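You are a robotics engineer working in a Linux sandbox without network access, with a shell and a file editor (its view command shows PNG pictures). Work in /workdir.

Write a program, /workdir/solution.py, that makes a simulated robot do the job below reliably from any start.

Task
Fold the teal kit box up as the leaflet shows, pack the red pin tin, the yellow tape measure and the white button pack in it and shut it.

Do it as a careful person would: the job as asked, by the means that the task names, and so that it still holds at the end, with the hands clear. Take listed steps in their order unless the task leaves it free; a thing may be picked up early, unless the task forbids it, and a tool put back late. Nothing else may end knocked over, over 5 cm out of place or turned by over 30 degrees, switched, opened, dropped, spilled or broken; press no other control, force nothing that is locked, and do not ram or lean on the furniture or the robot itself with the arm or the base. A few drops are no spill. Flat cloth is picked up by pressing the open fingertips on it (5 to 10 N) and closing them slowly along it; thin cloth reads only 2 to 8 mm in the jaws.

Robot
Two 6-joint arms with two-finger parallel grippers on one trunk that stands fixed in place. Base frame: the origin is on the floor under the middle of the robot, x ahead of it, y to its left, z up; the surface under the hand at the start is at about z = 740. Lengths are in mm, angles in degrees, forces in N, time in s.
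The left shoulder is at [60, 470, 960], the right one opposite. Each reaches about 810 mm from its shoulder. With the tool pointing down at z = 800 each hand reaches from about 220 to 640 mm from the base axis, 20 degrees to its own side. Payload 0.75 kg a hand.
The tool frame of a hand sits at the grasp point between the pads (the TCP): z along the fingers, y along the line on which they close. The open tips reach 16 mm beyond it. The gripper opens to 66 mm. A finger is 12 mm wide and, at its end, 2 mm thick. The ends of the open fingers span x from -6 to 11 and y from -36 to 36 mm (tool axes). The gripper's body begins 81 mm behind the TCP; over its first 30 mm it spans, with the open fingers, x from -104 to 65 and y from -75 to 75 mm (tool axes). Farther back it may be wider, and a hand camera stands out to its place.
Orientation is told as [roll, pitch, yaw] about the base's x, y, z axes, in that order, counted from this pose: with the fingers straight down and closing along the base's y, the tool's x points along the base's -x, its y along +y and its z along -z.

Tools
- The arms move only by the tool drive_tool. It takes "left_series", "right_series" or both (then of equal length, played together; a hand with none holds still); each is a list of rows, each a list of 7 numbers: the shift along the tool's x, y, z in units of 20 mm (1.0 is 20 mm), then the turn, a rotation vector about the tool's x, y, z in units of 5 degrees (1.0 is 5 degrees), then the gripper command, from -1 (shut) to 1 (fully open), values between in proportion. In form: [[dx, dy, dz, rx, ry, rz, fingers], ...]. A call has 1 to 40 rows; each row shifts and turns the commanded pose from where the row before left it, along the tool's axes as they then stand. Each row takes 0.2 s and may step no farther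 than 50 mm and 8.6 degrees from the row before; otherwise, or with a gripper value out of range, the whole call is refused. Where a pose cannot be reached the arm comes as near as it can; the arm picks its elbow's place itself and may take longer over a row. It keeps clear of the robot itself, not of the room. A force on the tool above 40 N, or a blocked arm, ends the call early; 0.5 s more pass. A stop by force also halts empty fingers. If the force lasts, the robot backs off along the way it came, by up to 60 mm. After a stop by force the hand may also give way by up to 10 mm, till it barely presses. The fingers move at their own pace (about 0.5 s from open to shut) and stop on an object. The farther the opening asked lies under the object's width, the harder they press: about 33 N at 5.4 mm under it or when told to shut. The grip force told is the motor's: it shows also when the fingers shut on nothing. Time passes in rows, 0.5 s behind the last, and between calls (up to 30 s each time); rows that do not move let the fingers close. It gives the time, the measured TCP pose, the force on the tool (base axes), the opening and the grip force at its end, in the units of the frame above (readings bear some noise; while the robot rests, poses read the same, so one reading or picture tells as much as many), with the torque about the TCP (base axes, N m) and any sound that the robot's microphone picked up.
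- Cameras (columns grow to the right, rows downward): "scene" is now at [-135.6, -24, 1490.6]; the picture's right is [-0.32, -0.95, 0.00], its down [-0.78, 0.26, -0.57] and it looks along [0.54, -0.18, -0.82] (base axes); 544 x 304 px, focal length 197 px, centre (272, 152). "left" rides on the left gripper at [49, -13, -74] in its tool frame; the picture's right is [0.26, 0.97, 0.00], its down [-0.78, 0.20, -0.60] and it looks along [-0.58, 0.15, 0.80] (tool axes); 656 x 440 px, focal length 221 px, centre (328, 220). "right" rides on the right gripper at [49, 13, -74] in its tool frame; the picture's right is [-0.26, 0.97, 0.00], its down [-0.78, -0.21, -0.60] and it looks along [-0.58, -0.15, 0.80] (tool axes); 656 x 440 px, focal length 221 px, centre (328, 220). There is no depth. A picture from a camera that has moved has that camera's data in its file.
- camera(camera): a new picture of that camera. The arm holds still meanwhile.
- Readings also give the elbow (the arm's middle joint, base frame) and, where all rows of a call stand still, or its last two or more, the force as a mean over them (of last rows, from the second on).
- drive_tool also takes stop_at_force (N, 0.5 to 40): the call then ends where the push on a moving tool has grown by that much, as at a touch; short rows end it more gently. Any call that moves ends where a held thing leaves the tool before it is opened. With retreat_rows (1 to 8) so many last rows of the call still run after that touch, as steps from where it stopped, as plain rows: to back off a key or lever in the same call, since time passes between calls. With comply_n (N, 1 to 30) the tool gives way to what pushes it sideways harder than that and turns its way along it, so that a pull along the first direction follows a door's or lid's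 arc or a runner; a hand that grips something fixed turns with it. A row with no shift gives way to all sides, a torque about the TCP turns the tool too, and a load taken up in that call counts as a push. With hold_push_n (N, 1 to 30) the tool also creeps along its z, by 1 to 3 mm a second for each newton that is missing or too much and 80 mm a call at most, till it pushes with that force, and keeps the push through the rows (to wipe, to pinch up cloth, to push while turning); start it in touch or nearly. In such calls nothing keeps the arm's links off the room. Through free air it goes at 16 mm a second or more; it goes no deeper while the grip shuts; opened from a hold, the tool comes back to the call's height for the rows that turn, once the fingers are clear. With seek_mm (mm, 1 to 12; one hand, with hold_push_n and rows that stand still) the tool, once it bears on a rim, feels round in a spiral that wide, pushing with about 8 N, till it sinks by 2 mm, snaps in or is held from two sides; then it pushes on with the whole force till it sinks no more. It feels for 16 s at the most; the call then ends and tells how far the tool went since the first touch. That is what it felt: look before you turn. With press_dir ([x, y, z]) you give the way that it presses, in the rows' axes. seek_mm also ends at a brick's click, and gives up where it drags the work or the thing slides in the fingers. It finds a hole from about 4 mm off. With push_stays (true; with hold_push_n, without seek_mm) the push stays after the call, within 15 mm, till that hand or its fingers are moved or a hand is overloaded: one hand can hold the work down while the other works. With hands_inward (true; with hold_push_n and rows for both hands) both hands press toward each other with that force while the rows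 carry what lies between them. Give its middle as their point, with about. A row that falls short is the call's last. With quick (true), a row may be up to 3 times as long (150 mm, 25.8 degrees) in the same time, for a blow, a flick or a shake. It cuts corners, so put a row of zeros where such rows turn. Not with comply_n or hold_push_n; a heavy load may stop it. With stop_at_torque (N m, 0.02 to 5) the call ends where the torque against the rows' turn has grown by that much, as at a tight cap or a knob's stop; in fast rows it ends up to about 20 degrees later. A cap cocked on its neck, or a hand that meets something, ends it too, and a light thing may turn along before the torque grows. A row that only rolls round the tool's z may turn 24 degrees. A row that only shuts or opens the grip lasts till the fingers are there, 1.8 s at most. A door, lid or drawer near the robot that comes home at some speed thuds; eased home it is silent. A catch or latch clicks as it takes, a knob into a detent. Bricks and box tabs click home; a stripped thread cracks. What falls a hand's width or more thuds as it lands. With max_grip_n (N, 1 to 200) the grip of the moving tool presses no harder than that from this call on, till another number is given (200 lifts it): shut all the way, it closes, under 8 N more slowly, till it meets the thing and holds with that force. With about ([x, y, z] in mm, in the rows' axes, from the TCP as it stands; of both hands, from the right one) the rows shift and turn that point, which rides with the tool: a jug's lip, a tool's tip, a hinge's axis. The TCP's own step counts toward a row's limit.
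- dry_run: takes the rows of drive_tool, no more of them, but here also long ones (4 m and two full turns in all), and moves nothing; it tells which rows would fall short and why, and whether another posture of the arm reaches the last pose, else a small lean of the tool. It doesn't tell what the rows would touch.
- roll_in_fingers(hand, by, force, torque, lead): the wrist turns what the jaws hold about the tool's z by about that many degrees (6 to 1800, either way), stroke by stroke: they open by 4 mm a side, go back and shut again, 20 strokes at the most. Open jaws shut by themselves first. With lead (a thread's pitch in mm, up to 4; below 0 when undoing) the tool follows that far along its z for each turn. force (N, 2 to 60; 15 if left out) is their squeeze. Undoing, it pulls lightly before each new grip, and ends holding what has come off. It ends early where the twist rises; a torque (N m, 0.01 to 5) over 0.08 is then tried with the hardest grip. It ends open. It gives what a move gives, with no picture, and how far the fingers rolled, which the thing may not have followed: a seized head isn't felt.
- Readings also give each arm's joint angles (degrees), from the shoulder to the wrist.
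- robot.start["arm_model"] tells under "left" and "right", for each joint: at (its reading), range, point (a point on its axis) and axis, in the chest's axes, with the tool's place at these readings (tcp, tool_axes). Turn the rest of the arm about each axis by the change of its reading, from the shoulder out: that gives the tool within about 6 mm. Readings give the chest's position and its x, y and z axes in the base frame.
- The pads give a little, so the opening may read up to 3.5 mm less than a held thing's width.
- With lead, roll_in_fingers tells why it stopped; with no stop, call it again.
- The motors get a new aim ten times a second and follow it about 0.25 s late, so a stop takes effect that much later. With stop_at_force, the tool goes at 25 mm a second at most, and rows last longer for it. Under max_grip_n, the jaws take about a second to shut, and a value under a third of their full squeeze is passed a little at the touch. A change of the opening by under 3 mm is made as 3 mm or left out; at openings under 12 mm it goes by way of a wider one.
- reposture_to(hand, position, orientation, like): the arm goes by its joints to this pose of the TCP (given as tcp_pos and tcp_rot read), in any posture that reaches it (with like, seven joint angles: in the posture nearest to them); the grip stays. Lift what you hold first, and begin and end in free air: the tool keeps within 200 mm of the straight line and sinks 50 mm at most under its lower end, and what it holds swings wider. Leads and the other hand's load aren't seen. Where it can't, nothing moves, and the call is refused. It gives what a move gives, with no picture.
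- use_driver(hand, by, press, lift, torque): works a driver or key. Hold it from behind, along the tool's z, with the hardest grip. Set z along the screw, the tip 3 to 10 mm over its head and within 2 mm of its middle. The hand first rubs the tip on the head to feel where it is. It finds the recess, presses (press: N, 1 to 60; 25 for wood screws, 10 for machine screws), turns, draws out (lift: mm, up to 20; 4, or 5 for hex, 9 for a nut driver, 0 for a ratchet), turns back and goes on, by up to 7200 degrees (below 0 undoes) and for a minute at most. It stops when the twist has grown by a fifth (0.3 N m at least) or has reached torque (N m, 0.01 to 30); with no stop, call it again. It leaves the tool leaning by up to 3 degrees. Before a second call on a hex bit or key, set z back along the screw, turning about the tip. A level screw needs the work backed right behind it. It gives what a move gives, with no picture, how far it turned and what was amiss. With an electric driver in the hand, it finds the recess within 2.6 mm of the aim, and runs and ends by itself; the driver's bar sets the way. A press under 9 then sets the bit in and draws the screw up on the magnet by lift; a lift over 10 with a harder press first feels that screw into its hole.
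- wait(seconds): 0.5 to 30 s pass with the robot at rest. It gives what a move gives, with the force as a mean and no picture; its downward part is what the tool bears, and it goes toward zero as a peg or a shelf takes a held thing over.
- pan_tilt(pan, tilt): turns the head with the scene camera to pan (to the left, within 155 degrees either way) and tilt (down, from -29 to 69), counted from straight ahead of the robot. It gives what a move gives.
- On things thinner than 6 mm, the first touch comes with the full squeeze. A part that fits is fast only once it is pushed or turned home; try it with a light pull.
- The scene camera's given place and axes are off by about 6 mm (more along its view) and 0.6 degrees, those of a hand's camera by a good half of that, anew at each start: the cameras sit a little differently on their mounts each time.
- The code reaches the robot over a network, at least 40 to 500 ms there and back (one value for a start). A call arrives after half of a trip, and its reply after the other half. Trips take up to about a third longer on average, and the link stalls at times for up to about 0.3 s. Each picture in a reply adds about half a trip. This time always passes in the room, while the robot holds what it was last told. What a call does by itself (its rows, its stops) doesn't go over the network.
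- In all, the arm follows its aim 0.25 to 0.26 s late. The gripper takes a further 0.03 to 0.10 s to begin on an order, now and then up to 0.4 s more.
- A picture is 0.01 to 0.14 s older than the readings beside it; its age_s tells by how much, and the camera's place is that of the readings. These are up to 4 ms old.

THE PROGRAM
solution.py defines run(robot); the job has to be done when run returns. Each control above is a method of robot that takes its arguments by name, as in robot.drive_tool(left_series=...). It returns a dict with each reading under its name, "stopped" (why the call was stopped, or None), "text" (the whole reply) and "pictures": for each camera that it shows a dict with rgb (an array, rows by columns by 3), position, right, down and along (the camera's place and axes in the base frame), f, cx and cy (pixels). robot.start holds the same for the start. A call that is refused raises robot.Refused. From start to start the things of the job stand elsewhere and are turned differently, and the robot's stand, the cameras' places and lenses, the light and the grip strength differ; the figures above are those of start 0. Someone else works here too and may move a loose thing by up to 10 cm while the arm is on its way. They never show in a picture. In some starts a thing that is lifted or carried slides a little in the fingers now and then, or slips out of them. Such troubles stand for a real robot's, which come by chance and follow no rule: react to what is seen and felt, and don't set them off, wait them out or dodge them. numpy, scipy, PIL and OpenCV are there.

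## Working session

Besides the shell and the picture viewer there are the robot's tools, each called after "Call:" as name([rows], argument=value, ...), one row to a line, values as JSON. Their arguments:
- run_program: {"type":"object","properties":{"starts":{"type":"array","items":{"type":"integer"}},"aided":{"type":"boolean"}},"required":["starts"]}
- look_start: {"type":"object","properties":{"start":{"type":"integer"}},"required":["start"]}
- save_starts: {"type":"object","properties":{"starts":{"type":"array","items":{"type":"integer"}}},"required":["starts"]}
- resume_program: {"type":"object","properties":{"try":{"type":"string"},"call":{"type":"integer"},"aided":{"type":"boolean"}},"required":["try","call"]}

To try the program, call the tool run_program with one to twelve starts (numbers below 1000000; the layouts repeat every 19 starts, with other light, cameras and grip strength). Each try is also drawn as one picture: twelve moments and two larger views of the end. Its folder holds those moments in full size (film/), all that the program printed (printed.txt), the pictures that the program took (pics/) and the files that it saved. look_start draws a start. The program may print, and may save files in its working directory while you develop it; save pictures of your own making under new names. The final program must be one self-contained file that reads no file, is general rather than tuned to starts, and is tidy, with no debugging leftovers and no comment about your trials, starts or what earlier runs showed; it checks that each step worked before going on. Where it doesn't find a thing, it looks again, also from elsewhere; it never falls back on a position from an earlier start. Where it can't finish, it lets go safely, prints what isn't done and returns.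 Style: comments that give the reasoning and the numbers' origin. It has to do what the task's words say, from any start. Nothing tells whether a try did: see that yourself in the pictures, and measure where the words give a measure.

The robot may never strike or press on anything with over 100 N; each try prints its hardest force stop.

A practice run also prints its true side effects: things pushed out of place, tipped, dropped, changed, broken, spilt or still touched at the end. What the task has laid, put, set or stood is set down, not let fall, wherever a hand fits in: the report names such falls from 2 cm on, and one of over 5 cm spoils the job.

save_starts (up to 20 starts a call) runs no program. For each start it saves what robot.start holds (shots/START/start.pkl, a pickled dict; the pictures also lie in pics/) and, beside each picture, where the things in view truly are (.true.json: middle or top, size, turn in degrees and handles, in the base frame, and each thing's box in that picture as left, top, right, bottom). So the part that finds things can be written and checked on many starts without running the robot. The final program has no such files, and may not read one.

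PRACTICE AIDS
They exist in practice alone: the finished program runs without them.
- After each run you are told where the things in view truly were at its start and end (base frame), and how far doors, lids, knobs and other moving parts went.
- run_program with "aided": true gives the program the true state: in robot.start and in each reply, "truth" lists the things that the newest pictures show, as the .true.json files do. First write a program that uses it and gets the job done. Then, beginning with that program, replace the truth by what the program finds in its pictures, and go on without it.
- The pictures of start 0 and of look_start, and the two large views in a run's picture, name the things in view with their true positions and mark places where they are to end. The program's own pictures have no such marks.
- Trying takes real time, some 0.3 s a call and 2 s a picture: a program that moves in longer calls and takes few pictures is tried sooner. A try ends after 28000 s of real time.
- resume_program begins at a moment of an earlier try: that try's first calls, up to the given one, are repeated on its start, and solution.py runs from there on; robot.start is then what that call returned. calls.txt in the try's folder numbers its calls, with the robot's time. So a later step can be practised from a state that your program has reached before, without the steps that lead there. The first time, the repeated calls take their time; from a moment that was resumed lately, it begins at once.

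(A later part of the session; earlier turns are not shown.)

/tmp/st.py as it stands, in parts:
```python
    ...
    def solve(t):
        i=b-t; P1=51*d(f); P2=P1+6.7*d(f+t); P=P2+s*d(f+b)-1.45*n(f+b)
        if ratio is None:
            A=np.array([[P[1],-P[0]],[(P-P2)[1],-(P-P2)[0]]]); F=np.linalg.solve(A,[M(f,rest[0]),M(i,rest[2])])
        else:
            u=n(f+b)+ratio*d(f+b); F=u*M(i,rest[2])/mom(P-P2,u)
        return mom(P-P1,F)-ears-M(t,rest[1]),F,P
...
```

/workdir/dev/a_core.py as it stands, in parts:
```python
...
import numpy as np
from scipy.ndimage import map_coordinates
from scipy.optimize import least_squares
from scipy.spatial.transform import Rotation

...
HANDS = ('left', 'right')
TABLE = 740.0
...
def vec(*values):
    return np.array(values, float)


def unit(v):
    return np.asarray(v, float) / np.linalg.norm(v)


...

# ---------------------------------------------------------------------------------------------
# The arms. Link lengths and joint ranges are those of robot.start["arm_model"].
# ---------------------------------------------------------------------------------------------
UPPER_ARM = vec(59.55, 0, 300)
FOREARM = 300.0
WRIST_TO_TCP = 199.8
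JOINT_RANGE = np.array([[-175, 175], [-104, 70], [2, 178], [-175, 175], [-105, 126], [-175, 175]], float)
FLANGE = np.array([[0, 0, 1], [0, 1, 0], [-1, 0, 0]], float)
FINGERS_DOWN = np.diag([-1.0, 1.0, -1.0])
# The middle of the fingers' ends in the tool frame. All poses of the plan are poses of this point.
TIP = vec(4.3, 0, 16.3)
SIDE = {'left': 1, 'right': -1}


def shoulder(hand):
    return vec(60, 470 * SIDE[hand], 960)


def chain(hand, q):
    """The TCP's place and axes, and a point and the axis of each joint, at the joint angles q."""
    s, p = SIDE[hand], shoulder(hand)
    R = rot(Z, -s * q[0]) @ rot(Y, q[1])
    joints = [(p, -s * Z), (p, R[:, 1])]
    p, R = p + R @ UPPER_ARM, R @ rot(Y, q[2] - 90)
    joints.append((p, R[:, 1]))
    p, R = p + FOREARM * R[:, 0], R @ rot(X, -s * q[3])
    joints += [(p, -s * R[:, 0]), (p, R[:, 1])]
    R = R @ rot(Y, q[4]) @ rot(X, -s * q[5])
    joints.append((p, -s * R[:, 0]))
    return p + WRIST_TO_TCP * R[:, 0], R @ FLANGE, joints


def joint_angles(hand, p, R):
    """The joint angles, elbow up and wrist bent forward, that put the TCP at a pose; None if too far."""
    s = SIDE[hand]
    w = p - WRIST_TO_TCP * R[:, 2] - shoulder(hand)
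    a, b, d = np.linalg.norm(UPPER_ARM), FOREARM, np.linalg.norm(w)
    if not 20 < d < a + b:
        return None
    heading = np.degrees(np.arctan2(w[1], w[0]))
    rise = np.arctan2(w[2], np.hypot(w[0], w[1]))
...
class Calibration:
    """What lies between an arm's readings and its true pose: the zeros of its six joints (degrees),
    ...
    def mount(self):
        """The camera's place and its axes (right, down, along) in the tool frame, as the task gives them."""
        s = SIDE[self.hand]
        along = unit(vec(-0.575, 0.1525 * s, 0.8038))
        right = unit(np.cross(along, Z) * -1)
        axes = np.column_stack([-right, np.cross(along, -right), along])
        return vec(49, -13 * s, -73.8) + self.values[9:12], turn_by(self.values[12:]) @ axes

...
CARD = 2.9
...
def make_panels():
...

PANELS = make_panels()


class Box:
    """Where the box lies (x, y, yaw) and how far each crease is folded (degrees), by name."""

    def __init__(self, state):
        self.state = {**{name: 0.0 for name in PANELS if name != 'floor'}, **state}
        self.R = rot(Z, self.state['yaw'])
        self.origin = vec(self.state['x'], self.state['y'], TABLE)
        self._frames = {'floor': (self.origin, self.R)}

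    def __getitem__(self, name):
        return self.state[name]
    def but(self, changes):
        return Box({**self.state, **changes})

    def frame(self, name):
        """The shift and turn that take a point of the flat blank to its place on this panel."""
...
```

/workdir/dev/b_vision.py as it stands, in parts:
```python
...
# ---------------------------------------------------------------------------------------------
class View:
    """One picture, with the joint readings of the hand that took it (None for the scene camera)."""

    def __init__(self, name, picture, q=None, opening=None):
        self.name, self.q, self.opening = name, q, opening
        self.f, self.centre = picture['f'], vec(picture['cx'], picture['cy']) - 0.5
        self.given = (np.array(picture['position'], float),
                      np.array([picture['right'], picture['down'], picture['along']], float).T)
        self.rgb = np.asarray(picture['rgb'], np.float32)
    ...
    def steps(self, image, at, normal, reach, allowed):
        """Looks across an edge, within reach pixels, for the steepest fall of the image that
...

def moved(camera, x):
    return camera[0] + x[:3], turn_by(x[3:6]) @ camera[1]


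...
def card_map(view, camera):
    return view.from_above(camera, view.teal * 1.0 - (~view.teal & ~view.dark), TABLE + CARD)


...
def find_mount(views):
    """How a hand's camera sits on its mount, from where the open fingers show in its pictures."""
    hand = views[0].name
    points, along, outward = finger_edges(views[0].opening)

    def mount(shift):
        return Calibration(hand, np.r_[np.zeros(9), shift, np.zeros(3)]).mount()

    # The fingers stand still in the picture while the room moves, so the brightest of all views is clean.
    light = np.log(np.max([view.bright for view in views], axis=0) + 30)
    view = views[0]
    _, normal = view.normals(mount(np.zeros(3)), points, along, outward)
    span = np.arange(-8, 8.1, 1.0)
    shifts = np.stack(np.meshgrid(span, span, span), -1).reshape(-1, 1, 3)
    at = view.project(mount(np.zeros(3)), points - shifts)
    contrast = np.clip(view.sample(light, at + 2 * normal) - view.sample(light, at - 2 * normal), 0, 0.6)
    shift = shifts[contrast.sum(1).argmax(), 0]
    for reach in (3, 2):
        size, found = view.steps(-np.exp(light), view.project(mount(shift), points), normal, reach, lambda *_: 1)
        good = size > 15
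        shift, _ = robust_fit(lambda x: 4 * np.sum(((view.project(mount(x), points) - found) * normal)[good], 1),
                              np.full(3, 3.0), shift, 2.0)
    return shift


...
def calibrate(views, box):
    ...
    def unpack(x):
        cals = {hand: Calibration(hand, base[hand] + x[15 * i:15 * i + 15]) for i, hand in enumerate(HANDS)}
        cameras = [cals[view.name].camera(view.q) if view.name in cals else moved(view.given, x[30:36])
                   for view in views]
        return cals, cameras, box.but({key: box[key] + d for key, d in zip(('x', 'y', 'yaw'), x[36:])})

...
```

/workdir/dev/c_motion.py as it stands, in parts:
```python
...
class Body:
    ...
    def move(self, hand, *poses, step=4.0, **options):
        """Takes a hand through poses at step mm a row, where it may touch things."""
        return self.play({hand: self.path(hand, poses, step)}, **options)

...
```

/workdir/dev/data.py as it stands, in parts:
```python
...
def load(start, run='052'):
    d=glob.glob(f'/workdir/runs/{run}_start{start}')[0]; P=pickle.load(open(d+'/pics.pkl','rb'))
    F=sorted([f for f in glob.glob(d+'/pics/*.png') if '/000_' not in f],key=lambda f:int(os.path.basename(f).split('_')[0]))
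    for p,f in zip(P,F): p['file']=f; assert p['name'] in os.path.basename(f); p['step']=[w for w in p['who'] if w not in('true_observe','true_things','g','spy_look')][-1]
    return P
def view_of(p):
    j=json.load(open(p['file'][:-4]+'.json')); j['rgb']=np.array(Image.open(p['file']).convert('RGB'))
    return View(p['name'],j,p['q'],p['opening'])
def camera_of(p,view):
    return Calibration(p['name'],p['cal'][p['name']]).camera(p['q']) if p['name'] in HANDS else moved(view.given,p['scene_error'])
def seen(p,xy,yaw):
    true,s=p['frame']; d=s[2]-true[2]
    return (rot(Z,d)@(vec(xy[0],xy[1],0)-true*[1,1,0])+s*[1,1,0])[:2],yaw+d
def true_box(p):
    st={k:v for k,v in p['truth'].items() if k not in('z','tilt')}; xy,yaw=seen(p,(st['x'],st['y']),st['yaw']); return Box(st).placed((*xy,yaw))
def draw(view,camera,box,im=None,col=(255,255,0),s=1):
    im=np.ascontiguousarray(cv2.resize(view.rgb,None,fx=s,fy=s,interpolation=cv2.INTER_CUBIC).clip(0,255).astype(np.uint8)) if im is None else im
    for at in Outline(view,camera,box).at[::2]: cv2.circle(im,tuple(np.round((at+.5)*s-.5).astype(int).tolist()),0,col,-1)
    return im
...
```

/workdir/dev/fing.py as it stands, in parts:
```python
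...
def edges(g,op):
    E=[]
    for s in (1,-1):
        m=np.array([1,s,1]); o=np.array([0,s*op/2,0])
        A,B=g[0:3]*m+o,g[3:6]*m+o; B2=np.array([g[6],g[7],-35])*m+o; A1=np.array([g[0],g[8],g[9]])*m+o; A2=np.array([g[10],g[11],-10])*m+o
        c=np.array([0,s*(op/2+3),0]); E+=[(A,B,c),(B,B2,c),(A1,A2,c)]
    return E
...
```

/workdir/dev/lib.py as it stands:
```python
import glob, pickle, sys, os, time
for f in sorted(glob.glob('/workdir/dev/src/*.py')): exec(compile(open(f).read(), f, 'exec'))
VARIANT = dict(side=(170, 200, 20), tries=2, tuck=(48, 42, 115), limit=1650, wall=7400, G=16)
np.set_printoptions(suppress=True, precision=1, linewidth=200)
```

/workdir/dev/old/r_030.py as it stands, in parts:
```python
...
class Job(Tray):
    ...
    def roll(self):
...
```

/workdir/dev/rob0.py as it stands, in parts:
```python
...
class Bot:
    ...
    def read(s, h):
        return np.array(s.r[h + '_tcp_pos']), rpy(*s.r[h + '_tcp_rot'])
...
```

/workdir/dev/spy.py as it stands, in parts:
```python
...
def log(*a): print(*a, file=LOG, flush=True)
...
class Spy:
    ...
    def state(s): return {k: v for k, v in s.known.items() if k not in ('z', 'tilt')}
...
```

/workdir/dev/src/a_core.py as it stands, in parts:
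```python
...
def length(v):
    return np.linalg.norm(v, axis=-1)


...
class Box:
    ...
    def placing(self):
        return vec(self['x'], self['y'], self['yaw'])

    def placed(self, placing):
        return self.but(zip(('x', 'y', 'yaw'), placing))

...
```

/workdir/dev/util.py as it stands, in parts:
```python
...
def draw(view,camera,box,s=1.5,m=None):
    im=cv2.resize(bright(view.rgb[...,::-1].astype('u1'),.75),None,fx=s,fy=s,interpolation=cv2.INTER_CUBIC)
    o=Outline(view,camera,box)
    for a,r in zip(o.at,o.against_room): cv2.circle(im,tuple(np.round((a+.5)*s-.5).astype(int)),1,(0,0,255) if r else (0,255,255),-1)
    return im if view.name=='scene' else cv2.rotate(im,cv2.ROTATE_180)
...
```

View /workdir/v/m.png

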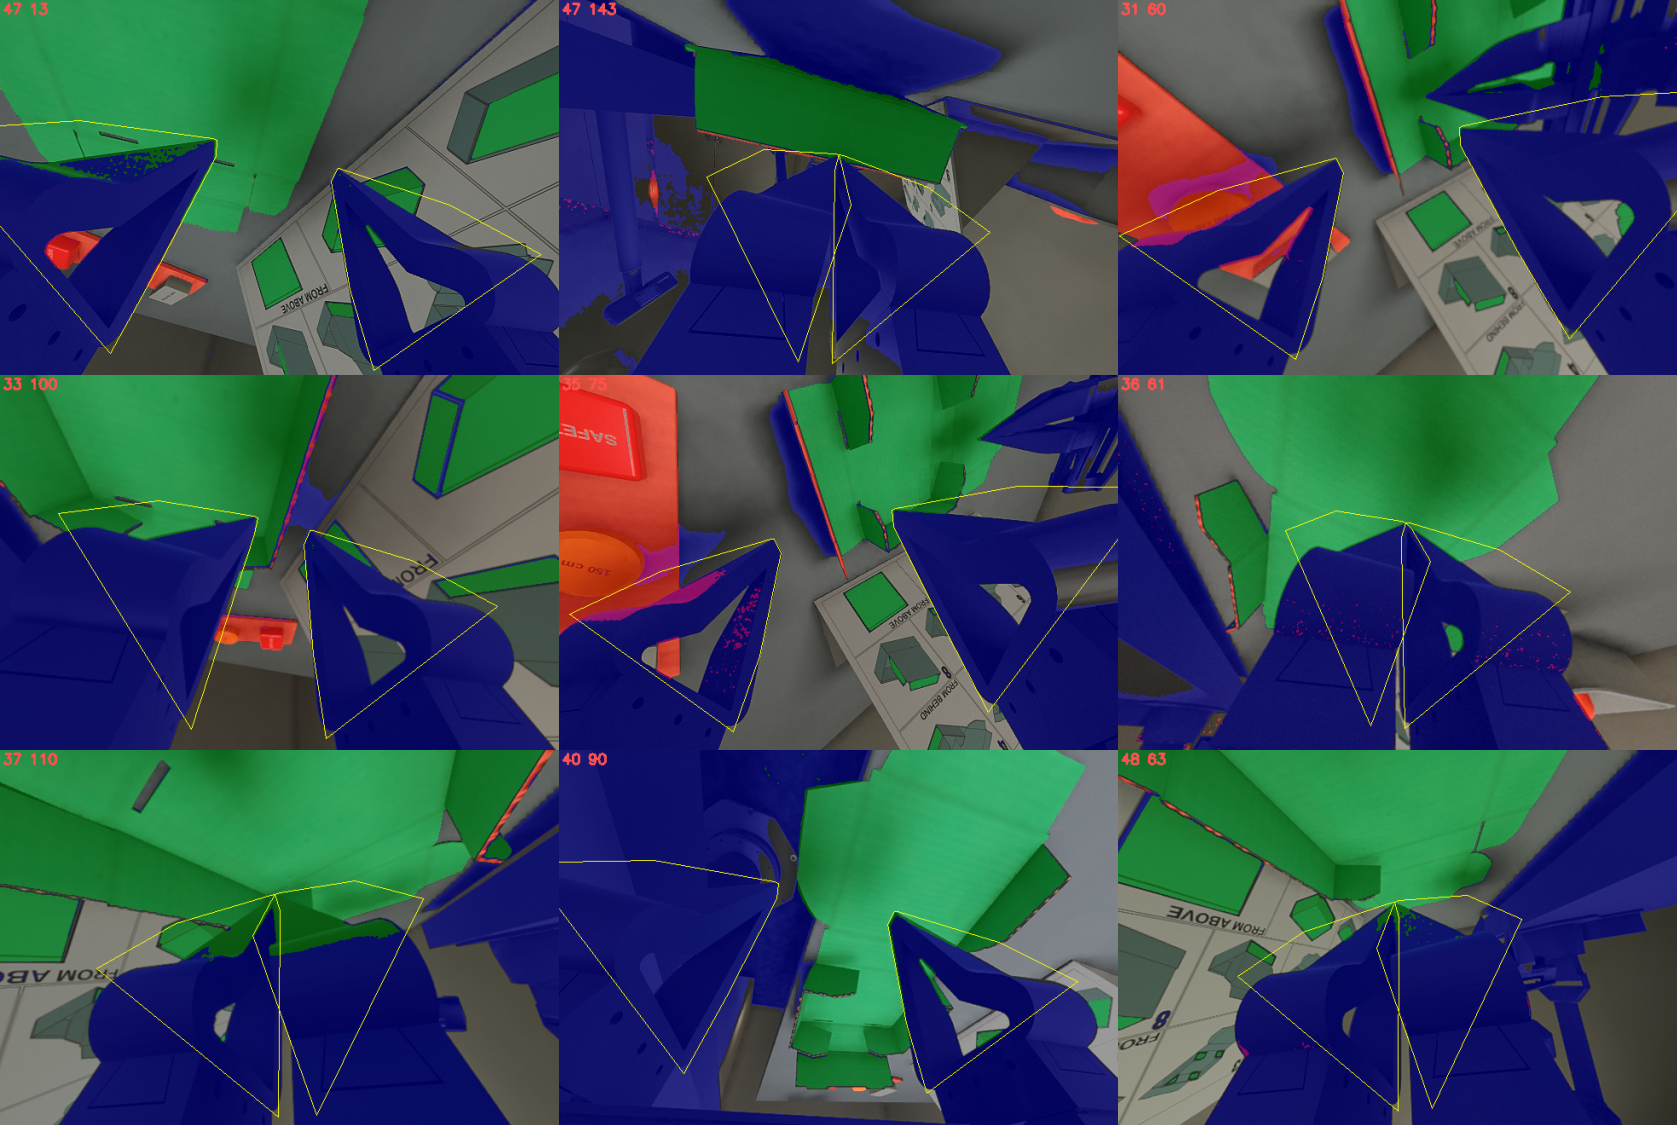

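```bash
cd /workdir/dev; cp -r src old/src_ctx12; python3 - <<'E'
s=open('src/a_core.py').read()
s=s.replace('''    """Where the box lies (x, y, yaw) and how far each crease is folded (degrees), by name."""
''','''    """Where the box lies (x, y, yaw) and how far each crease is folded (degrees), by name. With arrays
    for some of these, it is a stack of boxes."""
''').replace('''        self.origin = vec(self.state['x'], self.state['y'], TABLE)
''','''        self.origin = np.stack(np.broadcast_arrays(self.state['x'], self.state['y'], TABLE), -1)
''').replace('''PANELS = make_panels()
''','''PANELS = make_panels()
PLACE, CREASES = ('x', 'y', 'yaw'), [name for name in PANELS if name != 'floor']


def hanging_on(name):
    """A panel and all that turn with it."""
    return [name] + [part for child, panel in PANELS.items() if panel.parent == name for part in hanging_on(child)]
''').replace('''{**{name: 0.0 for name in PANELS if name != 'floor'}, **state}''','''{**dict.fromkeys(CREASES, 0.0), **state}''').replace('''self.but(zip(('x', 'y', 'yaw'), placing))''','''self.but(zip(PLACE, placing))''')
open('src/a_core.py','w').write(s)

s=open('src/b_vision.py').read()
head=s[:s.index('class View:')]; tail=s[s.index('def moved(camera, x):'):]
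mid='''# What a pixel shows: nothing that tells, something dark (the robot, or deep shade), the room, a face of
# the card, or the brown of one of its cut rims.
UNSEEN, DARK, ROOM, TEAL, BROWN = range(5)
# The corners of a finger's end in the tool frame, with y counted from its own face (measured on the gripper).
FINGER = np.array([(-0.4, 0, 16.5), (9, 0, 16.5), (9, 2.3, 17.2), (14.6, 13.7, -10), (18, 20, -24), (20, 4, -40), (-19, 5, -35)])


class View:
    """One picture; of a hand's camera, with that hand's joint readings, its opening and the camera's mount."""

    def __init__(self, name, picture, q=None, opening=None, mount=None):
        self.name, self.q, self.opening = name, q, opening
        self.f, self.centre = picture['f'], vec(picture['cx'], picture['cy']) - 0.5
        self.given = (np.array(picture['position'], float),
                      np.array([picture['right'], picture['down'], picture['along']], float).T)
        self.rgb = np.asarray(picture['rgb'])
        self.height, self.width = self.rgb.shape[:2]
        red, green, blue = cv2.split(self.rgb.astype(np.float32))
        # Teal lacks red. The ratio tells card from table in any light; the difference places an edge.
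        self.excess = (green + blue) / 2 - red
        red, green, blue = (cv2.GaussianBlur(band, (0, 0), 0.8) + 12 for band in (red, green, blue))
        self.kind = np.where(np.maximum(np.maximum(red, green), blue) < 84, DARK, ROOM).astype(np.uint8)
        self.kind[green + blue > 2.64 * red] = TEAL
        # A rim is at most 12 px wide; wider brown is the board or the room.
        brown = (red > 1.3 * blue).astype(np.uint8)
        self.kind[brown > cv2.dilate(cv2.erode(brown, np.ones((13, 13))), np.ones((19, 19)))] = BROWN
        # The fingers mirror the teal, so they are blanked out by their shape.
        for s in (1, -1) if mount else ():
            hull = cv2.convexHull(np.round(self.project(mount, (FINGER + Y * opening / 2) * [1, s, 1])).astype(np.int32))
            cv2.polylines(cv2.fillConvexPoly(self.kind, hull, UNSEEN), [hull], True, UNSEEN, 5)
        self.kind[[0, -1]] = self.kind[:, [0, -1]] = UNSEEN
        self.rim = cv2.GaussianBlur(np.maximum(-self.excess, 0) * (self.kind == BROWN), (0, 0), 1.8)

    def project(self, camera, points):
        local = (points - camera[0]) @ camera[1]
        return self.f * local[..., :2] / np.maximum(local[..., 2:], 1e-3) + self.centre

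    def depth(self, camera, points):
        return (points - camera[0]) @ camera[1][:, 2]

    def on_plane(self, camera, pixels, z):
        rays = np.concatenate([(pixels - self.centre) / self.f, np.ones_like(pixels[..., :1])], -1) @ camera[1].T
        return camera[0] + rays * (z - camera[0][2]) / np.minimum(rays[..., 2:], -1e-3)

    def sample(self, image, pixels, outside=0.0):
        return map_coordinates(np.asarray(image, np.float32), [pixels[..., 1], pixels[..., 0]], order=1, cval=outside)

    def nearest(self, image, pixels):
        column = np.clip(pixels[..., 0] + 0.5, 0, self.width - 1).astype(np.int32)
        return image.take(np.clip(pixels[..., 1] + 0.5, 0, self.height - 1).astype(np.int32) * self.width + column)

    def from_above(self, camera, image, z):
        """The image as a map of the plane at height z, on the cells of GRID; 0 where it isn't seen."""
        points = np.dstack([GRID, np.full(GRID.shape[:2], z)])
        return self.sample(image, self.project(camera, points)) * (self.depth(camera, points) > 20)

    def normals(self, camera, points, along, outward):
        """Where points of an edge show, and the picture's direction across the edge to its outer side."""
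        at = self.project(camera, points)
        tangent = self.project(camera, points + along) - at
        normal = tangent[:, ::-1] * [1, -1] / np.maximum(np.linalg.norm(tangent, axis=1, keepdims=True), 1e-6)
        side = np.sum((self.project(camera, points + outward) - at) * normal, axis=1, keepdims=True)
        return at, normal * np.where(side < 0, -1, 1)

    def peaks(self, at, normal, reach, profile):
        """Looks across an edge, within reach pixels, for the peak of profile(pixels, step outward), which gives
        a strength and whether it may count there. Gives the peak's strength and its place."""
        offsets = np.arange(-reach - 1.5, reach + 1.6, 0.5)
        strength, allowed = profile(at[:, None] + normal[:, None] * offsets[:, None], normal[:, None])
        score = strength * allowed * (1 - 0.4 * (offsets / (reach + 1.5)) ** 2)
        best = score[:, 3:-3].argmax(1)[:, None] + 3
        near = best + np.arange(-3, 4)
        weight = np.take_along_axis(strength, near, 1)
        weight = np.maximum(weight - 0.4 * weight[:, 3:4], 0) + 1e-9
        shift = (weight * offsets[near]).sum(1) / weight.sum(1)
        return np.take_along_axis(score, best, 1)[:, 0], at + normal * shift[:, None]

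    def fall(self, image, pixels, step):
        return np.nan_to_num(self.sample(image, pixels - step, np.nan) - self.sample(image, pixels + step, np.nan))


CELL = 4.0
GRID = np.dstack(np.meshgrid(np.arange(-60, 900, CELL), np.arange(-640, 720, CELL), indexing='ij'))


def edge_samples(name, spacing=4.0):
    """Points along a panel's outline in the blank's frame, the outward direction there, and whether that is a cut rim."""
    panel, points, outward = PANELS[name], [], []
    for a, b in zip(panel.outline, np.roll(panel.outline, -1, 0)):
        span, along = length(b - a) - 4, unit(b - a)
        count = max(1, int(span / spacing))
        points += [[*(a + along * t), CARD / 2] for t in 2 + (np.arange(count) + 0.5) * span / count]
        outward += [[along[1], -along[0], 0]] * count
    points, cut = np.array(points), True
    for part in PANELS.values():
        if part.parent and name in (part.name, part.parent):
            cut = cut & (np.abs((points - part.crease) @ part.outward) > 1)
    return points, np.array(outward), cut


EDGES = {name: edge_samples(name) for name in PANELS}


def first_hit(box, origin, targets):
    """How far along the ray to each target (as a share of its length) the first panel is met."""
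    nearest = np.full(len(targets), np.inf)
    for name, panel in PANELS.items():
        p, R = box.frame(name)
        start, rays = (origin - p) @ R, (targets - origin) @ R
        sides = np.roll(panel.outline, -1, 0) - panel.outline
        inward = sides[:, ::-1] * [-1, 1]
        for height in (0, CARD):
            share = (height - start[2]) / np.where(np.abs(rays[:, 2]) < 1e-9, 1e-9, rays[:, 2])
            met = start[:2] + rays[:, :2] * share[:, None]
            inside = np.all(met @ inward.T >= np.sum(panel.outline * inward, axis=1), axis=1) & (share > 0)
            nearest = np.where(inside, np.minimum(nearest, share), nearest)
    return nearest


class Outline:
    """The edge points of a box's model that a camera should see: where the teal should end, and the middles of the rims."""

    def __init__(self, view, camera, box):
        parts = []
        for name, (middle, out, cut) in EDGES.items():
            p, R = box.frame(name)
            eye = (camera[0] - p) @ R - middle
            face, facing = Z * CARD / 2 * np.sign(eye[:, 2:]), np.sum(eye * out, 1, keepdims=True) > 0
            # Where the card's edge faces the camera the outline is that of its far face, else of its near one.
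            outer = np.where(facing, -face, face)
            parts.append(([name] * len(middle), middle, middle + np.where(cut[:, None], face, outer), cut & facing[:, 0],
                          p + (middle + outer) @ R.T, p + (middle + face) @ R.T, np.cross(Z, out) @ R.T, (out + outer) @ R.T))
        names, middle, teal_end, rim, points, near, along, outward = map(np.concatenate, zip(*parts))
        at, normal = view.normals(camera, points, along, outward)
        depth = view.depth(camera, points)
        keep = (depth > 25) & (view.nearest(view.kind, at) != UNSEEN)
        # A ray just outside the edge shows what lies behind it: nothing of the box, or a farther panel.
        beside = np.c_[(at + 2.5 * normal - view.centre) / view.f, np.ones(len(at))] * depth[:, None]
        behind = np.full(len(at), -np.inf)
        behind[keep] = (first_hit(box, camera[0], camera[0] + beside[keep] @ camera[1].T) - 1) * depth[keep]
        width = rim * np.sum((at - view.project(camera, near)) * normal, 1)
        faces, rims = (behind == np.inf) | (behind > 10) & (width > 2.5), (behind > 10) & (width > 1.5)
        self.names, self.flat = np.r_[names[faces], names[rims]], np.vstack([teal_end[faces], middle[rims]])
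        self.normal = np.vstack([normal[faces], normal[rims]])
        self.is_rim = np.arange(len(self.names)) >= faces.sum()
        self.by_rim = np.r_[rims[faces], rims[rims]]


class Matches:
    """Edge points of the box's model, paired with the places where a picture shows them."""

    def __init__(self, view, camera, box, reach):
        outline = Outline(view, camera, box)
        self.view, self.names, self.flat, rim = view, outline.names, outline.flat, outline.is_rim
        self.groups = [(name, self.names == name) for name in set(self.names)]
        at = view.project(camera, self.points(box))

        def teal_ends(pixels, step):
            # A dark neighbour may be a finger in front of the card, so it only counts where a rim is due, with its dark flutes.
            outside = view.nearest(view.kind, pixels + 2.5 * step)
            beyond = (outside == ROOM) | (outside == BROWN) | (outside == DARK) & outline.by_rim[~rim, None]
            return view.fall(view.excess, pixels, step), beyond & (view.nearest(view.kind, pixels - 2.5 * step) == TEAL)

        faces = view.peaks(at[~rim], outline.normal[~rim], reach, teal_ends)
        rims = view.peaks(at[rim], outline.normal[rim], reach, lambda pixels, _: (view.sample(view.rim, pixels), 1))
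        keep = np.r_[faces[0] > 10, rims[0] > 6]
        # How many points could have been found: those that do not lie in the dark on either side.
        sides = [view.nearest(view.kind, at + outline.normal * shift) for shift in (-4, 4)]
        self.due = np.sum(keep | (np.minimum(*sides) > DARK) & ~rim)
        self.found, self.normal = np.vstack([faces[1], rims[1]])[keep], outline.normal[keep]
        self.names, self.flat = self.names[keep], self.flat[keep]
        self.groups = [(name, rows[keep]) for name, rows in self.groups]

    def points(self, box):
        points = np.zeros_like(self.flat)
        for name, rows in self.groups:
            p, R = box.frame(name)
            points[rows] = p + self.flat[rows] @ R.T
        return points

    def misses(self, camera, box):
        return np.sum((self.view.project(camera, self.points(box)) - self.found) * self.normal, axis=1)

    def slopes(self, camera, box):
        """How the misses change with the box's place and creases, and with a shift and a turn of the camera."""
        points = self.points(box)
        local = (points - camera[0]) @ camera[1]
        shift = np.c_[self.normal, -np.sum(self.normal * local[:, :2], 1) / local[:, 2]] * self.view.f / local[:, 2:] @ camera[1].T
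        turn = np.radians(np.cross(points, shift))

        def about(point):
            return turn - np.radians(np.cross(point, shift))

        columns = [shift[:, 0], shift[:, 1], about(box.origin)[:, 2]]
        for name in CREASES:
            p, R = box.frame(name)
            columns.append(about(p + R @ PANELS[name].crease) @ R @ PANELS[name].axis * np.isin(self.names, hanging_on(name)))
        return np.column_stack(columns), -np.c_[shift, about(camera[0])]


def robust_fit(misses, spread, start, scale, slopes=None):
    """Least squares in which the pixel misses count less beyond scale, while each unknown is drawn
    to zero as its spread says. Gives the unknowns and their standard errors."""
    x = start.copy()
    for _ in range(4):
        miss = misses(x)
        if slopes is None:
            rates = np.column_stack([(misses(x + 0.01 * step) - miss) / 0.01 for step in np.eye(len(x))])
        else:
            rates = slopes
        # Neighbouring edge points err together, so each counts as if it were good to 1.5 px only.
        weight = 1 / (1 + (miss / scale) ** 2) / max(1.5, scale) ** 2
        normal = (rates.T * weight) @ rates + np.diag(spread ** -2.0)
        step = np.linalg.solve(normal, (rates.T * weight) @ miss + x / spread ** 2)
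        x -= step
        if np.abs(step).max() < 0.02:
            break
    return x, np.sqrt(np.diag(np.linalg.inv(normal)))


'''
tail=tail.replace("view.teal * 1.0 - (~view.teal & ~view.dark)","(view.kind == TEAL) * 1.0 - (view.kind == ROOM)")
tail=tail.replace("light = np.log(np.max([view.bright for view in views], axis=0) + 30)","bright = np.max([view.rgb.max(2) for view in views], axis=0).astype(np.float32)\n    light = np.log(bright + 30)")
tail=tail.replace("size, found = view.steps(-np.exp(light), view.project(mount(shift), points), normal, reach, lambda *_: 1)","size, found = view.peaks(view.project(mount(shift), points), normal, reach, lambda *line: (-view.fall(bright, *line), 1))")
tail=tail.replace("zip(('x', 'y', 'yaw'), x[36:])","zip(PLACE, x[36:])")
open('src/b_vision.py','w').write(head+mid+tail)
open('src/b_watch.py','w').write('''

# ---------------------------------------------------------------------------------------------
# Following the box. After each step its place and creases are searched for about what the step
# should have left, and then fitted. A sight is a view with the camera that took it.
# ---------------------------------------------------------------------------------------------
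# What speaks for an edge: rows by what shows just inside it, columns by what shows just outside.
EVIDENCE = np.zeros((5, 5), np.float32)
EVIDENCE[ROOM], EVIDENCE[TEAL] = -1, (0, 0.3, 1, 0, 1)
# How far the edges move (mm) for each degree of a crease, or each unit of the placing.
LEVERS = {**dict.fromkeys(CREASES, 0.9), 'x': 1, 'y': 1, 'yaw': 2.6, 'front': 1.5, 'back': 3.0, 'lid': 2.6}
# Creases that are searched together, since either moves the same edges.
SEARCHES = [('far',), ('near',), *[(name,) for name in CREASES if 'ear' in name[-3:]], ('front', 'top'), ('top', 'inner'),
            ('back', 'lid'), ('far wing',), ('near wing',), ('tuck',)]


def agreement(sights, boxes, names, blur):
    """How well some panels of each of a stack of boxes agree with the pictures, where they may be off by blur mm.
    One panel may hide another, so only bare room inside a panel counts against it."""
    total, every = 0.0, int(np.clip(blur / 1.5, 2, 4))
    for view, camera in sights:
        rim = np.minimum(cv2.dilate(view.rim, np.ones((3, 3))) / 12, 1)
        for name in names:
            p, R = boxes.frame(name)
            middle, out, cut = (part[::every] for part in EDGES[name])
            origin, axes = ((p - camera[0]) @ camera[1])[..., None, :], np.swapaxes(R, -1, -2) @ camera[1]
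            middle, out = (origin + middle @ axes).astype(np.float32), (out @ axes).astype(np.float32)
            face = middle - axes[..., 2:, :].astype(np.float32) * np.sign(np.sum(origin * axes[..., 2:, :], -1, keepdims=True), dtype=np.float32) * CARD / 2
            step = out * np.maximum(middle[..., 2:] * 1.5 / view.f, blur)

            def shown(image, local):
                return view.nearest(image, local[..., :2] * (view.f / np.maximum(local[..., 2:], 1e-3)) + view.centre.astype(np.float32))

            score = EVIDENCE.take(shown(view.kind, face - step) * 5 + shown(view.kind, face + step))
            if blur < 5:
                score += shown(rim, middle) * (cut & (np.sum(middle * out, -1) < 0))
            total = total + score.sum(-1) * every / 2
    return total


def search(sights, box, doubt, keys, names, least=0.0):
    """Searches some of the box's values on a coarse grid and then on a fine one, by the look of some panels.
    The less a value is in doubt, the more it takes to change it."""
    spans = np.array([max(least / LEVERS[key], min(2 * doubt[key] + 8, 110)) for key in keys])
    levers, found = np.array([LEVERS[key] for key in keys]), box
    # The grid's step (mm) is as fine as some hundred trials allow.
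    step = max(2.5, np.prod(2 * spans * levers / (500 + 40 * least) ** (1 / len(keys))) ** (1 / len(keys)))
    while True:
        counts = np.ceil(spans * levers / step)
        grid = np.meshgrid(*[found[key] + np.arange(-n, n + 1) * step / lever for key, n, lever in zip(keys, counts, levers)])
        trials = found.but({key: values.ravel() for key, values in zip(keys, grid)})
        score = agreement(sights, trials, names, max(2.5, 0.8 * step))
        for key in keys:
            score = score - 2.5 * np.log1p(((trials[key] - box[key]) / doubt[key]) ** 2)
            score[(key in CREASES) & ((trials[key] < -25) | (trials[key] > 150))] = -np.inf
        found = found.but({key: trials[key][score.argmax()] for key in keys})
        if step < 3:
            return found
        spans, step = step / levers, max(2.5, step / 3) if step > 5 else step / 2


def fit_box(sights, box, doubt):
    """Fits the box, and a small error of each camera, to the edges. Gives the box, its values' standard errors,
    the cameras' errors, and the share and the number of the model's edge points that the pictures bear out."""
    keys = [*PLACE, *CREASES]
    # What the calibration leaves: about 1.5 mm and 0.3 degrees for a hand's camera; the scene camera does not move.
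    spread = np.concatenate([[doubt[key] for key in keys]] + [[1.5] * 3 + [0.3 if view.name in HANDS else 0.1] * 3 for view, _ in sights])

    def unpack(x):
        errors = x[len(keys):].reshape(-1, 6)
        return [moved(camera, error) for (_, camera), error in zip(sights, errors)], box.but({key: box[key] + d for key, d in zip(keys, x)})

    def misses(x):
        cameras, placed = unpack(x)
        return np.concatenate([m.misses(camera, placed) for m, camera in zip(matches, cameras)])

    x = np.zeros(len(spread))
    for reach in (8, 5, 3):
        cameras, placed = unpack(x)
        matches = [Matches(view, camera, placed, reach if view.name in HANDS else reach / 2) for (view, _), camera in zip(sights, cameras)]
        by_box, by_camera = zip(*[m.slopes(camera, placed) for m, camera in zip(matches, cameras)])
        x, errors = robust_fit(misses, spread, x, reach / 3, np.hstack([np.vstack(by_box), block_diag(*by_camera)]))
    good = np.sum(np.abs(misses(x)) < 1.2)
    return unpack(x)[1], dict(zip(keys, errors)), x[len(keys):].reshape(-1, 6), good / max(sum(m.due for m in matches), 1), good


def follow_box(sights, box, doubt, wide=0.0):
    """Finds the box near where it should be, or within wide mm of that. Gives what fit_box gives."""
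    loose = {part for name in CREASES if doubt[name] > 10 for part in hanging_on(name)}
    steady = [name for name in PANELS if name not in loose]
    found = search(sights, box, doubt, PLACE, steady, wide)
    for keys in SEARCHES:
        # Panels that hang on a crease which is searched later would mislead.
        later = {part for name in hanging_on(keys[-1])[1:] if doubt[name] > 10 and keys[-1] != 'top' for part in hanging_on(name)}
        found = search(sights, found, doubt, keys, [name for name in hanging_on(keys[0]) if name not in later])
    return fit_box(sights, found, doubt)
''')
s=open('src/a_core.py').read().replace("from scipy.ndimage import map_coordinates\nfrom scipy.optimize import least_squares\n","from scipy.linalg import block_diag\nfrom scipy.ndimage import map_coordinates\n"); open('src/a_core.py','w').write(s)
s=open('data.py').read()
s=s.replace("return View(p['name'],j,p['q'],p['opening'])","return View(p['name'],j,p['q'],p['opening'],Calibration(p['name'],p['cal'][p['name']]).mount() if p['name'] in HANDS else None)")
s=s.replace("cv2.resize(view.rgb,None","cv2.resize(view.rgb.astype(np.float32),None").replace("for at in Outline(view,camera,box).at[::2]:","o=Outline(view,camera,box)\n    for at in [view.project(camera,box.at(*f,n)) for n,f in zip(o.names,o.flat)]:")
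open('data.py','w').write(s)
E
cat > trk.py <<'E'
exec(open('/workdir/dev/data.py').read())
ABBR = {'far': 'F', 'near': 'N', 'front': 'fr', 'top': 'to', 'inner': 'in', 'back': 'ba', 'lid': 'li', 'tuck': 'tu', 'far wing': 'Fw', 'near wing': 'Nw', 'far front ear': 'Ff', 'near front ear': 'Nf', 'far back ear': 'Fb', 'near back ear': 'Nb'}
def groups(P):
    G=[]
    for i,p in enumerate(P):
        p['i']=i
        if 'true_observe' not in p['who']: continue
        if G and G[-1][-1]['n']==p['n']-1 and G[-1][-1]['name']!='scene' and p['name'] not in [g['name'] for g in G[-1]]: G[-1].append(p)
        else: G.append([p])
    return G
def cases(s,run='052'):
    """each observation on its own: prior = what the program expected"""
    last=None
    for g in groups(load(s,run)):
        true=true_box(g[-1]); prior=Box(g[0]['prior']); doubt={**dict.fromkeys(CREASES,4.),'x':6.,'y':6.,'yaw':2.5}
        if last is not None:
            for k in CREASES:
                if abs(prior[k]-last[k])>.01: doubt[k]=25.
        if g[0]['step'] in('lift','stroke'):
            tip=prior.local(Calibration(g[0]['name'],g[0]['cal'][g[0]['name']]).tip(g[0]['q'])[0])
            doubt['tuck' if tip[1]>250 else ('far' if tip[0]>0 else 'near')+(' wing' if tip[1]>150 else '')]=25.
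        last=true; yield g,prior,doubt,true
def one(g,prior,doubt,wide=0):
    views=[view_of(p) for p in g]; sights=[(v,camera_of(p,v)) for v,p in zip(views,g)]
    t=time.process_time(); r=follow_box(sights,prior,doubt,wide); return sights,r,time.process_time()-t
if __name__=='__main__':
  for s in map(int,sys.argv[1:]):
    E=[];T=[]
    for g,prior,doubt,true in cases(s):
        if g[-1]['truth']['z']>743 or g[-1]['truth']['tilt']>1: continue
        sights,(box,err,cam,share,good),t=one(g,prior,doubt); d={k:box[k]-true[k] for k in box.state}; T.append(t)
        d['inner']+=d['top']; d['top']/=3; E.append([*(box.placing-true.placing),share,good])
        bad=[f"{ABBR.get(k,k)} {box[k]:.0f}/{true[k]:.0f}/{prior[k]:.0f}~{err[k]:.0f}" for k,v in d.items() if abs(v)>(4 if k in 'xy' else 2 if k=='yaw' else 6)]
        if bad or share<.6: print(s,g[0]['i'],g[0]['step'],''.join(p['name'][0] for p in g),f'{share:.2f} {good}',' '.join(bad))
    E=np.array(E); print('==',s,len(E),'median abs',np.median(abs(E),0).round(2).tolist(),'cpu',np.mean(T).round(2))
E
python3 trk.py 47 31 2>&1 | cut -c1-200
```

```text
47 14 lift l 0.92 84 F 12/20/23~5
47 15 lift l 0.55 52 F 91/33/39~7 x 320/282/299~5 y 30/8/18~5
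47 24 lift l 0.64 84 F 86/54/33~5 x 349/327/331~5 y 8/-4/-1~4
47 26 stroke l 0.67 114 F 139/83/85~13 Ff -2/-33/-0~3 Fb 0/-33/0~4 x 328/323/327~3
47 37 stroke l 0.74 166 Fb -22/-33/-33~3 N 113/81/85~4 Nf -2/-26/1~1 Nb -0/-26/0~4 y 221/230/229~3
47 38 slide lrs 0.82 656 Fb -24/-33/-33~4
47 41 slide lrs 0.80 638 Fb -24/-33/-33~4
47 83 lock_front lrs 0.86 479 in 2/1/0~4
47 89 lock_front r 0.91 185 fr 117/90/90~7 to 99/80/76~13 in 102/99/103~13 N 77/89/77~4 x 367/362/362~2
47 90 lock_front lrs 0.74 639 fr 96/89/90~1 to 120/87/90~11 ba -6/-0/0~2 li 7/0/-0~3 F 96/89/89~1 x 367/362/362~1
47 94 lift l 0.76 185 Fw -2/6/0~5
47 95 lift l 0.86 203 in 92/92/92~4 F 101/89/89~4
47 97 stroke l 0.89 269 in 87/92/92~4
47 98 slide lrs 0.68 456 fr 106/89/89~4 in 93/92/92~3
47 101 slide lrs 0.66 468 fr 99/89/89~3
47 105 stroke l 0.92 297 fr 78/89/89~3 in 93/92/92~4
47 108 slide lrs 0.64 496 in 93/92/92~3
47 111 slide lrs 0.70 553 fr 108/89/89~3 in 92/92/92~3 F 96/89/89~1
47 114 get_ready l 0.92 310 to 69/87/87~3 in 96/92/92~4 N 120/89/89~4
47 115 lift l 0.96 353 in 90/92/92~4 N 95/89/89~3
47 116 lift l 0.91 352 in 87/92/92~4
47 117 lift l 0.93 315 in 90/92/92~4 N 103/89/89~4
47 118 lift l 0.90 293 in 90/92/92~4 N 105/89/89~4
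47 119 lift l 0.93 314 in 90/92/92~4 N 100/89/89~4
47 120 lift l 0.89 287 in 87/92/92~4 N 109/89/89~4
47 121 lift l 0.92 349 in 87/92/92~4
47 122 lift l 0.90 342 in 87/92/92~4
47 123 lift l 0.91 345 in 90/92/92~4
47 124 lift l 0.93 361 to 67/87/87~3 in 95/92/92~4
47 125 lift l 0.93 358 in 90/92/92~4
47 126 lift l 0.93 362 in 90/92/92~4
47 127 lift l 0.93 359 in 93/92/92~4
47 128 stroke l 0.84 375 in 90/92/92~4
47 129 stroke l 0.90 361 in 90/92/92~4
47 134 slide lrs 0.71 560 fr 101/89/89~3 in 93/92/92~3 Nf 79/90/90~4
47 137 slide lrs 0.68 552 fr 107/89/89~3 in 91/92/92~3
47 140 get_ready lrs 0.69 579 to 67/87/87~3 in 89/92/92~4
47 143 raise_back l 0.42 59 
47 144 raise_back lrs 0.63 427 N 97/89/89~2 Nw 97/89/89~4 x 357/353/353~1
47 147 get_ready lrs 0.65 545 x 357/353/353~1
47 150 raise_back l 0.47 61 
47 151 raise_back lrs 0.71 417 in 105/103/103~3 N 97/88/88~2 Nb 68/74/74~3 Nw 100/88/88~4
47 154 stages lrs 0.76 695 in 111/103/103~3 Nw 97/88/88~3
== 47 80 median abs [0.7, 0.49, 0.3, 0.88, 347.0] cpu 0.33
31 17 lift l 0.55 48 F 90/33/45~7 x 380/344/363~5 y 104/79/87~5
31 27 lift l 0.92 175 Nb -11/0/0~2
31 28 lift l 0.82 125 N -15/21/23~3 Nf 8/0/0~2
31 30 stroke l 0.76 165 Nb 1/-20/0~2
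31 35 push_ear lrs 0.72 420 Nf -4/-21/-21~2
31 41 push_ear lrs 0.85 444 N 86/78/81~2 Nf -13/-21/-21~3
31 47 push_ear rls 0.81 484 N 85/78/78~1 Nf -5/-21/-21~2
31 53 push_ear rls 0.84 464 N 90/78/78~1 Nf 93/84/85~2
31 56 get_ready lrs 0.81 519 in -4/0/0~3
31 62 get_ready lrs 0.84 573 N 99/78/78~2 Nf 95/84/84~2
31 65 lock_front r 0.84 181 fr 114/90/90~7 in 110/100/103~13 N 78/89/78~3 Nf 77/90/84~2
31 66 lock_front lrs 0.84 756 to 60/91/90~4 in 106/88/90~22
31 69 get_ready l 0.62 188 y 66/62/62~2
31 70 lift l 0.76 227 Fw -12/2/0~3 x 409/413/422~2
31 71 lift l 0.63 203 Fw 31/24/27~2 N 96/89/89~1
31 79 slide lrs 0.60 458 to 69/91/91~4 in 80/88/88~4
31 82 get_ready l 0.84 336 in 91/88/88~4
31 83 lift l 0.88 351 in 86/88/88~4
31 84 lift l 0.88 319 in 88/88/88~4
31 85 lift l 0.89 377 to 68/91/91~3 in 87/88/88~4
31 86 lift l 0.92 364 fr 96/89/89~2 in 88/88/88~4 F 96/89/89~1
31 87 stroke l 0.74 284 fr 96/89/89~2 in 88/88/88~4 F 96/89/89~1
31 89 lift l 0.96 50 x 418/422/418~2
31 90 lift l 0.51 40 tu 93/31/43~4 x 416/422/422~5 y 38/-2/18~2
31 91 lift l 0.65 69 tu 94/44/55~2 x 430/425/422~2 y 10/-24/-2~2
31 94 get_ready lrs 0.71 538 in 85/88/88~4
31 97 raise_back l 0.55 46 ba 11/3/26~2 li -0/12/0~3
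31 98 raise_back lrs 0.61 347 Nw 80/88/88~1
31 101 slide lrs 0.53 449 in 88/99/99~4
31 104 slide lrs 0.55 446 in 103/99/99~4
31 110 raise_back l 0.71 95 Nw 81/88/88~1
31 111 raise_back lrs 0.65 403 N 122/88/88~4 Nw 80/88/88~1
31 114 stages lrs 0.67 473 li 23/17/17~2
31 122 pack r 0.97 201 to 98/77/77~4 in 102/102/102~4
31 125 pack r 0.89 200 in 104/102/102~3
31 132 push_shut lrs 0.41 303 fr 105/89/90~3 ba 38/4/89~3 li 163/5/91~3 tu 145/48/89~25 F 107/89/88~1 Ff 107/90/90~4 N 111/89/88~4 Nw 101/88/88~2 x 414/406/429~2 y 10/-113/-17~2 yaw -7/-3/-5~0
31 135 get_ready lrs 0.74 618 in 87/89/89~3 li 11/5/5~2
31 141 push_shut lrs 0.36 311 in 92/88/89~3 ba 63/2/89~2 li 143/5/91~2 tu 97/62/89~25 F 106/89/89~1 Fw 107/90/90~4 N 99/89/89~3 Nw 105/88/88~4 x 384/365/406~1 y -88/-224/-113~1
31 144 stages lrs 0.70 554 N 110/89/89~4 Nf 83/90/90~2
== 31 66 median abs [1.22, 1.16, 0.26, 0.83, 307.0] cpu 0.35
```

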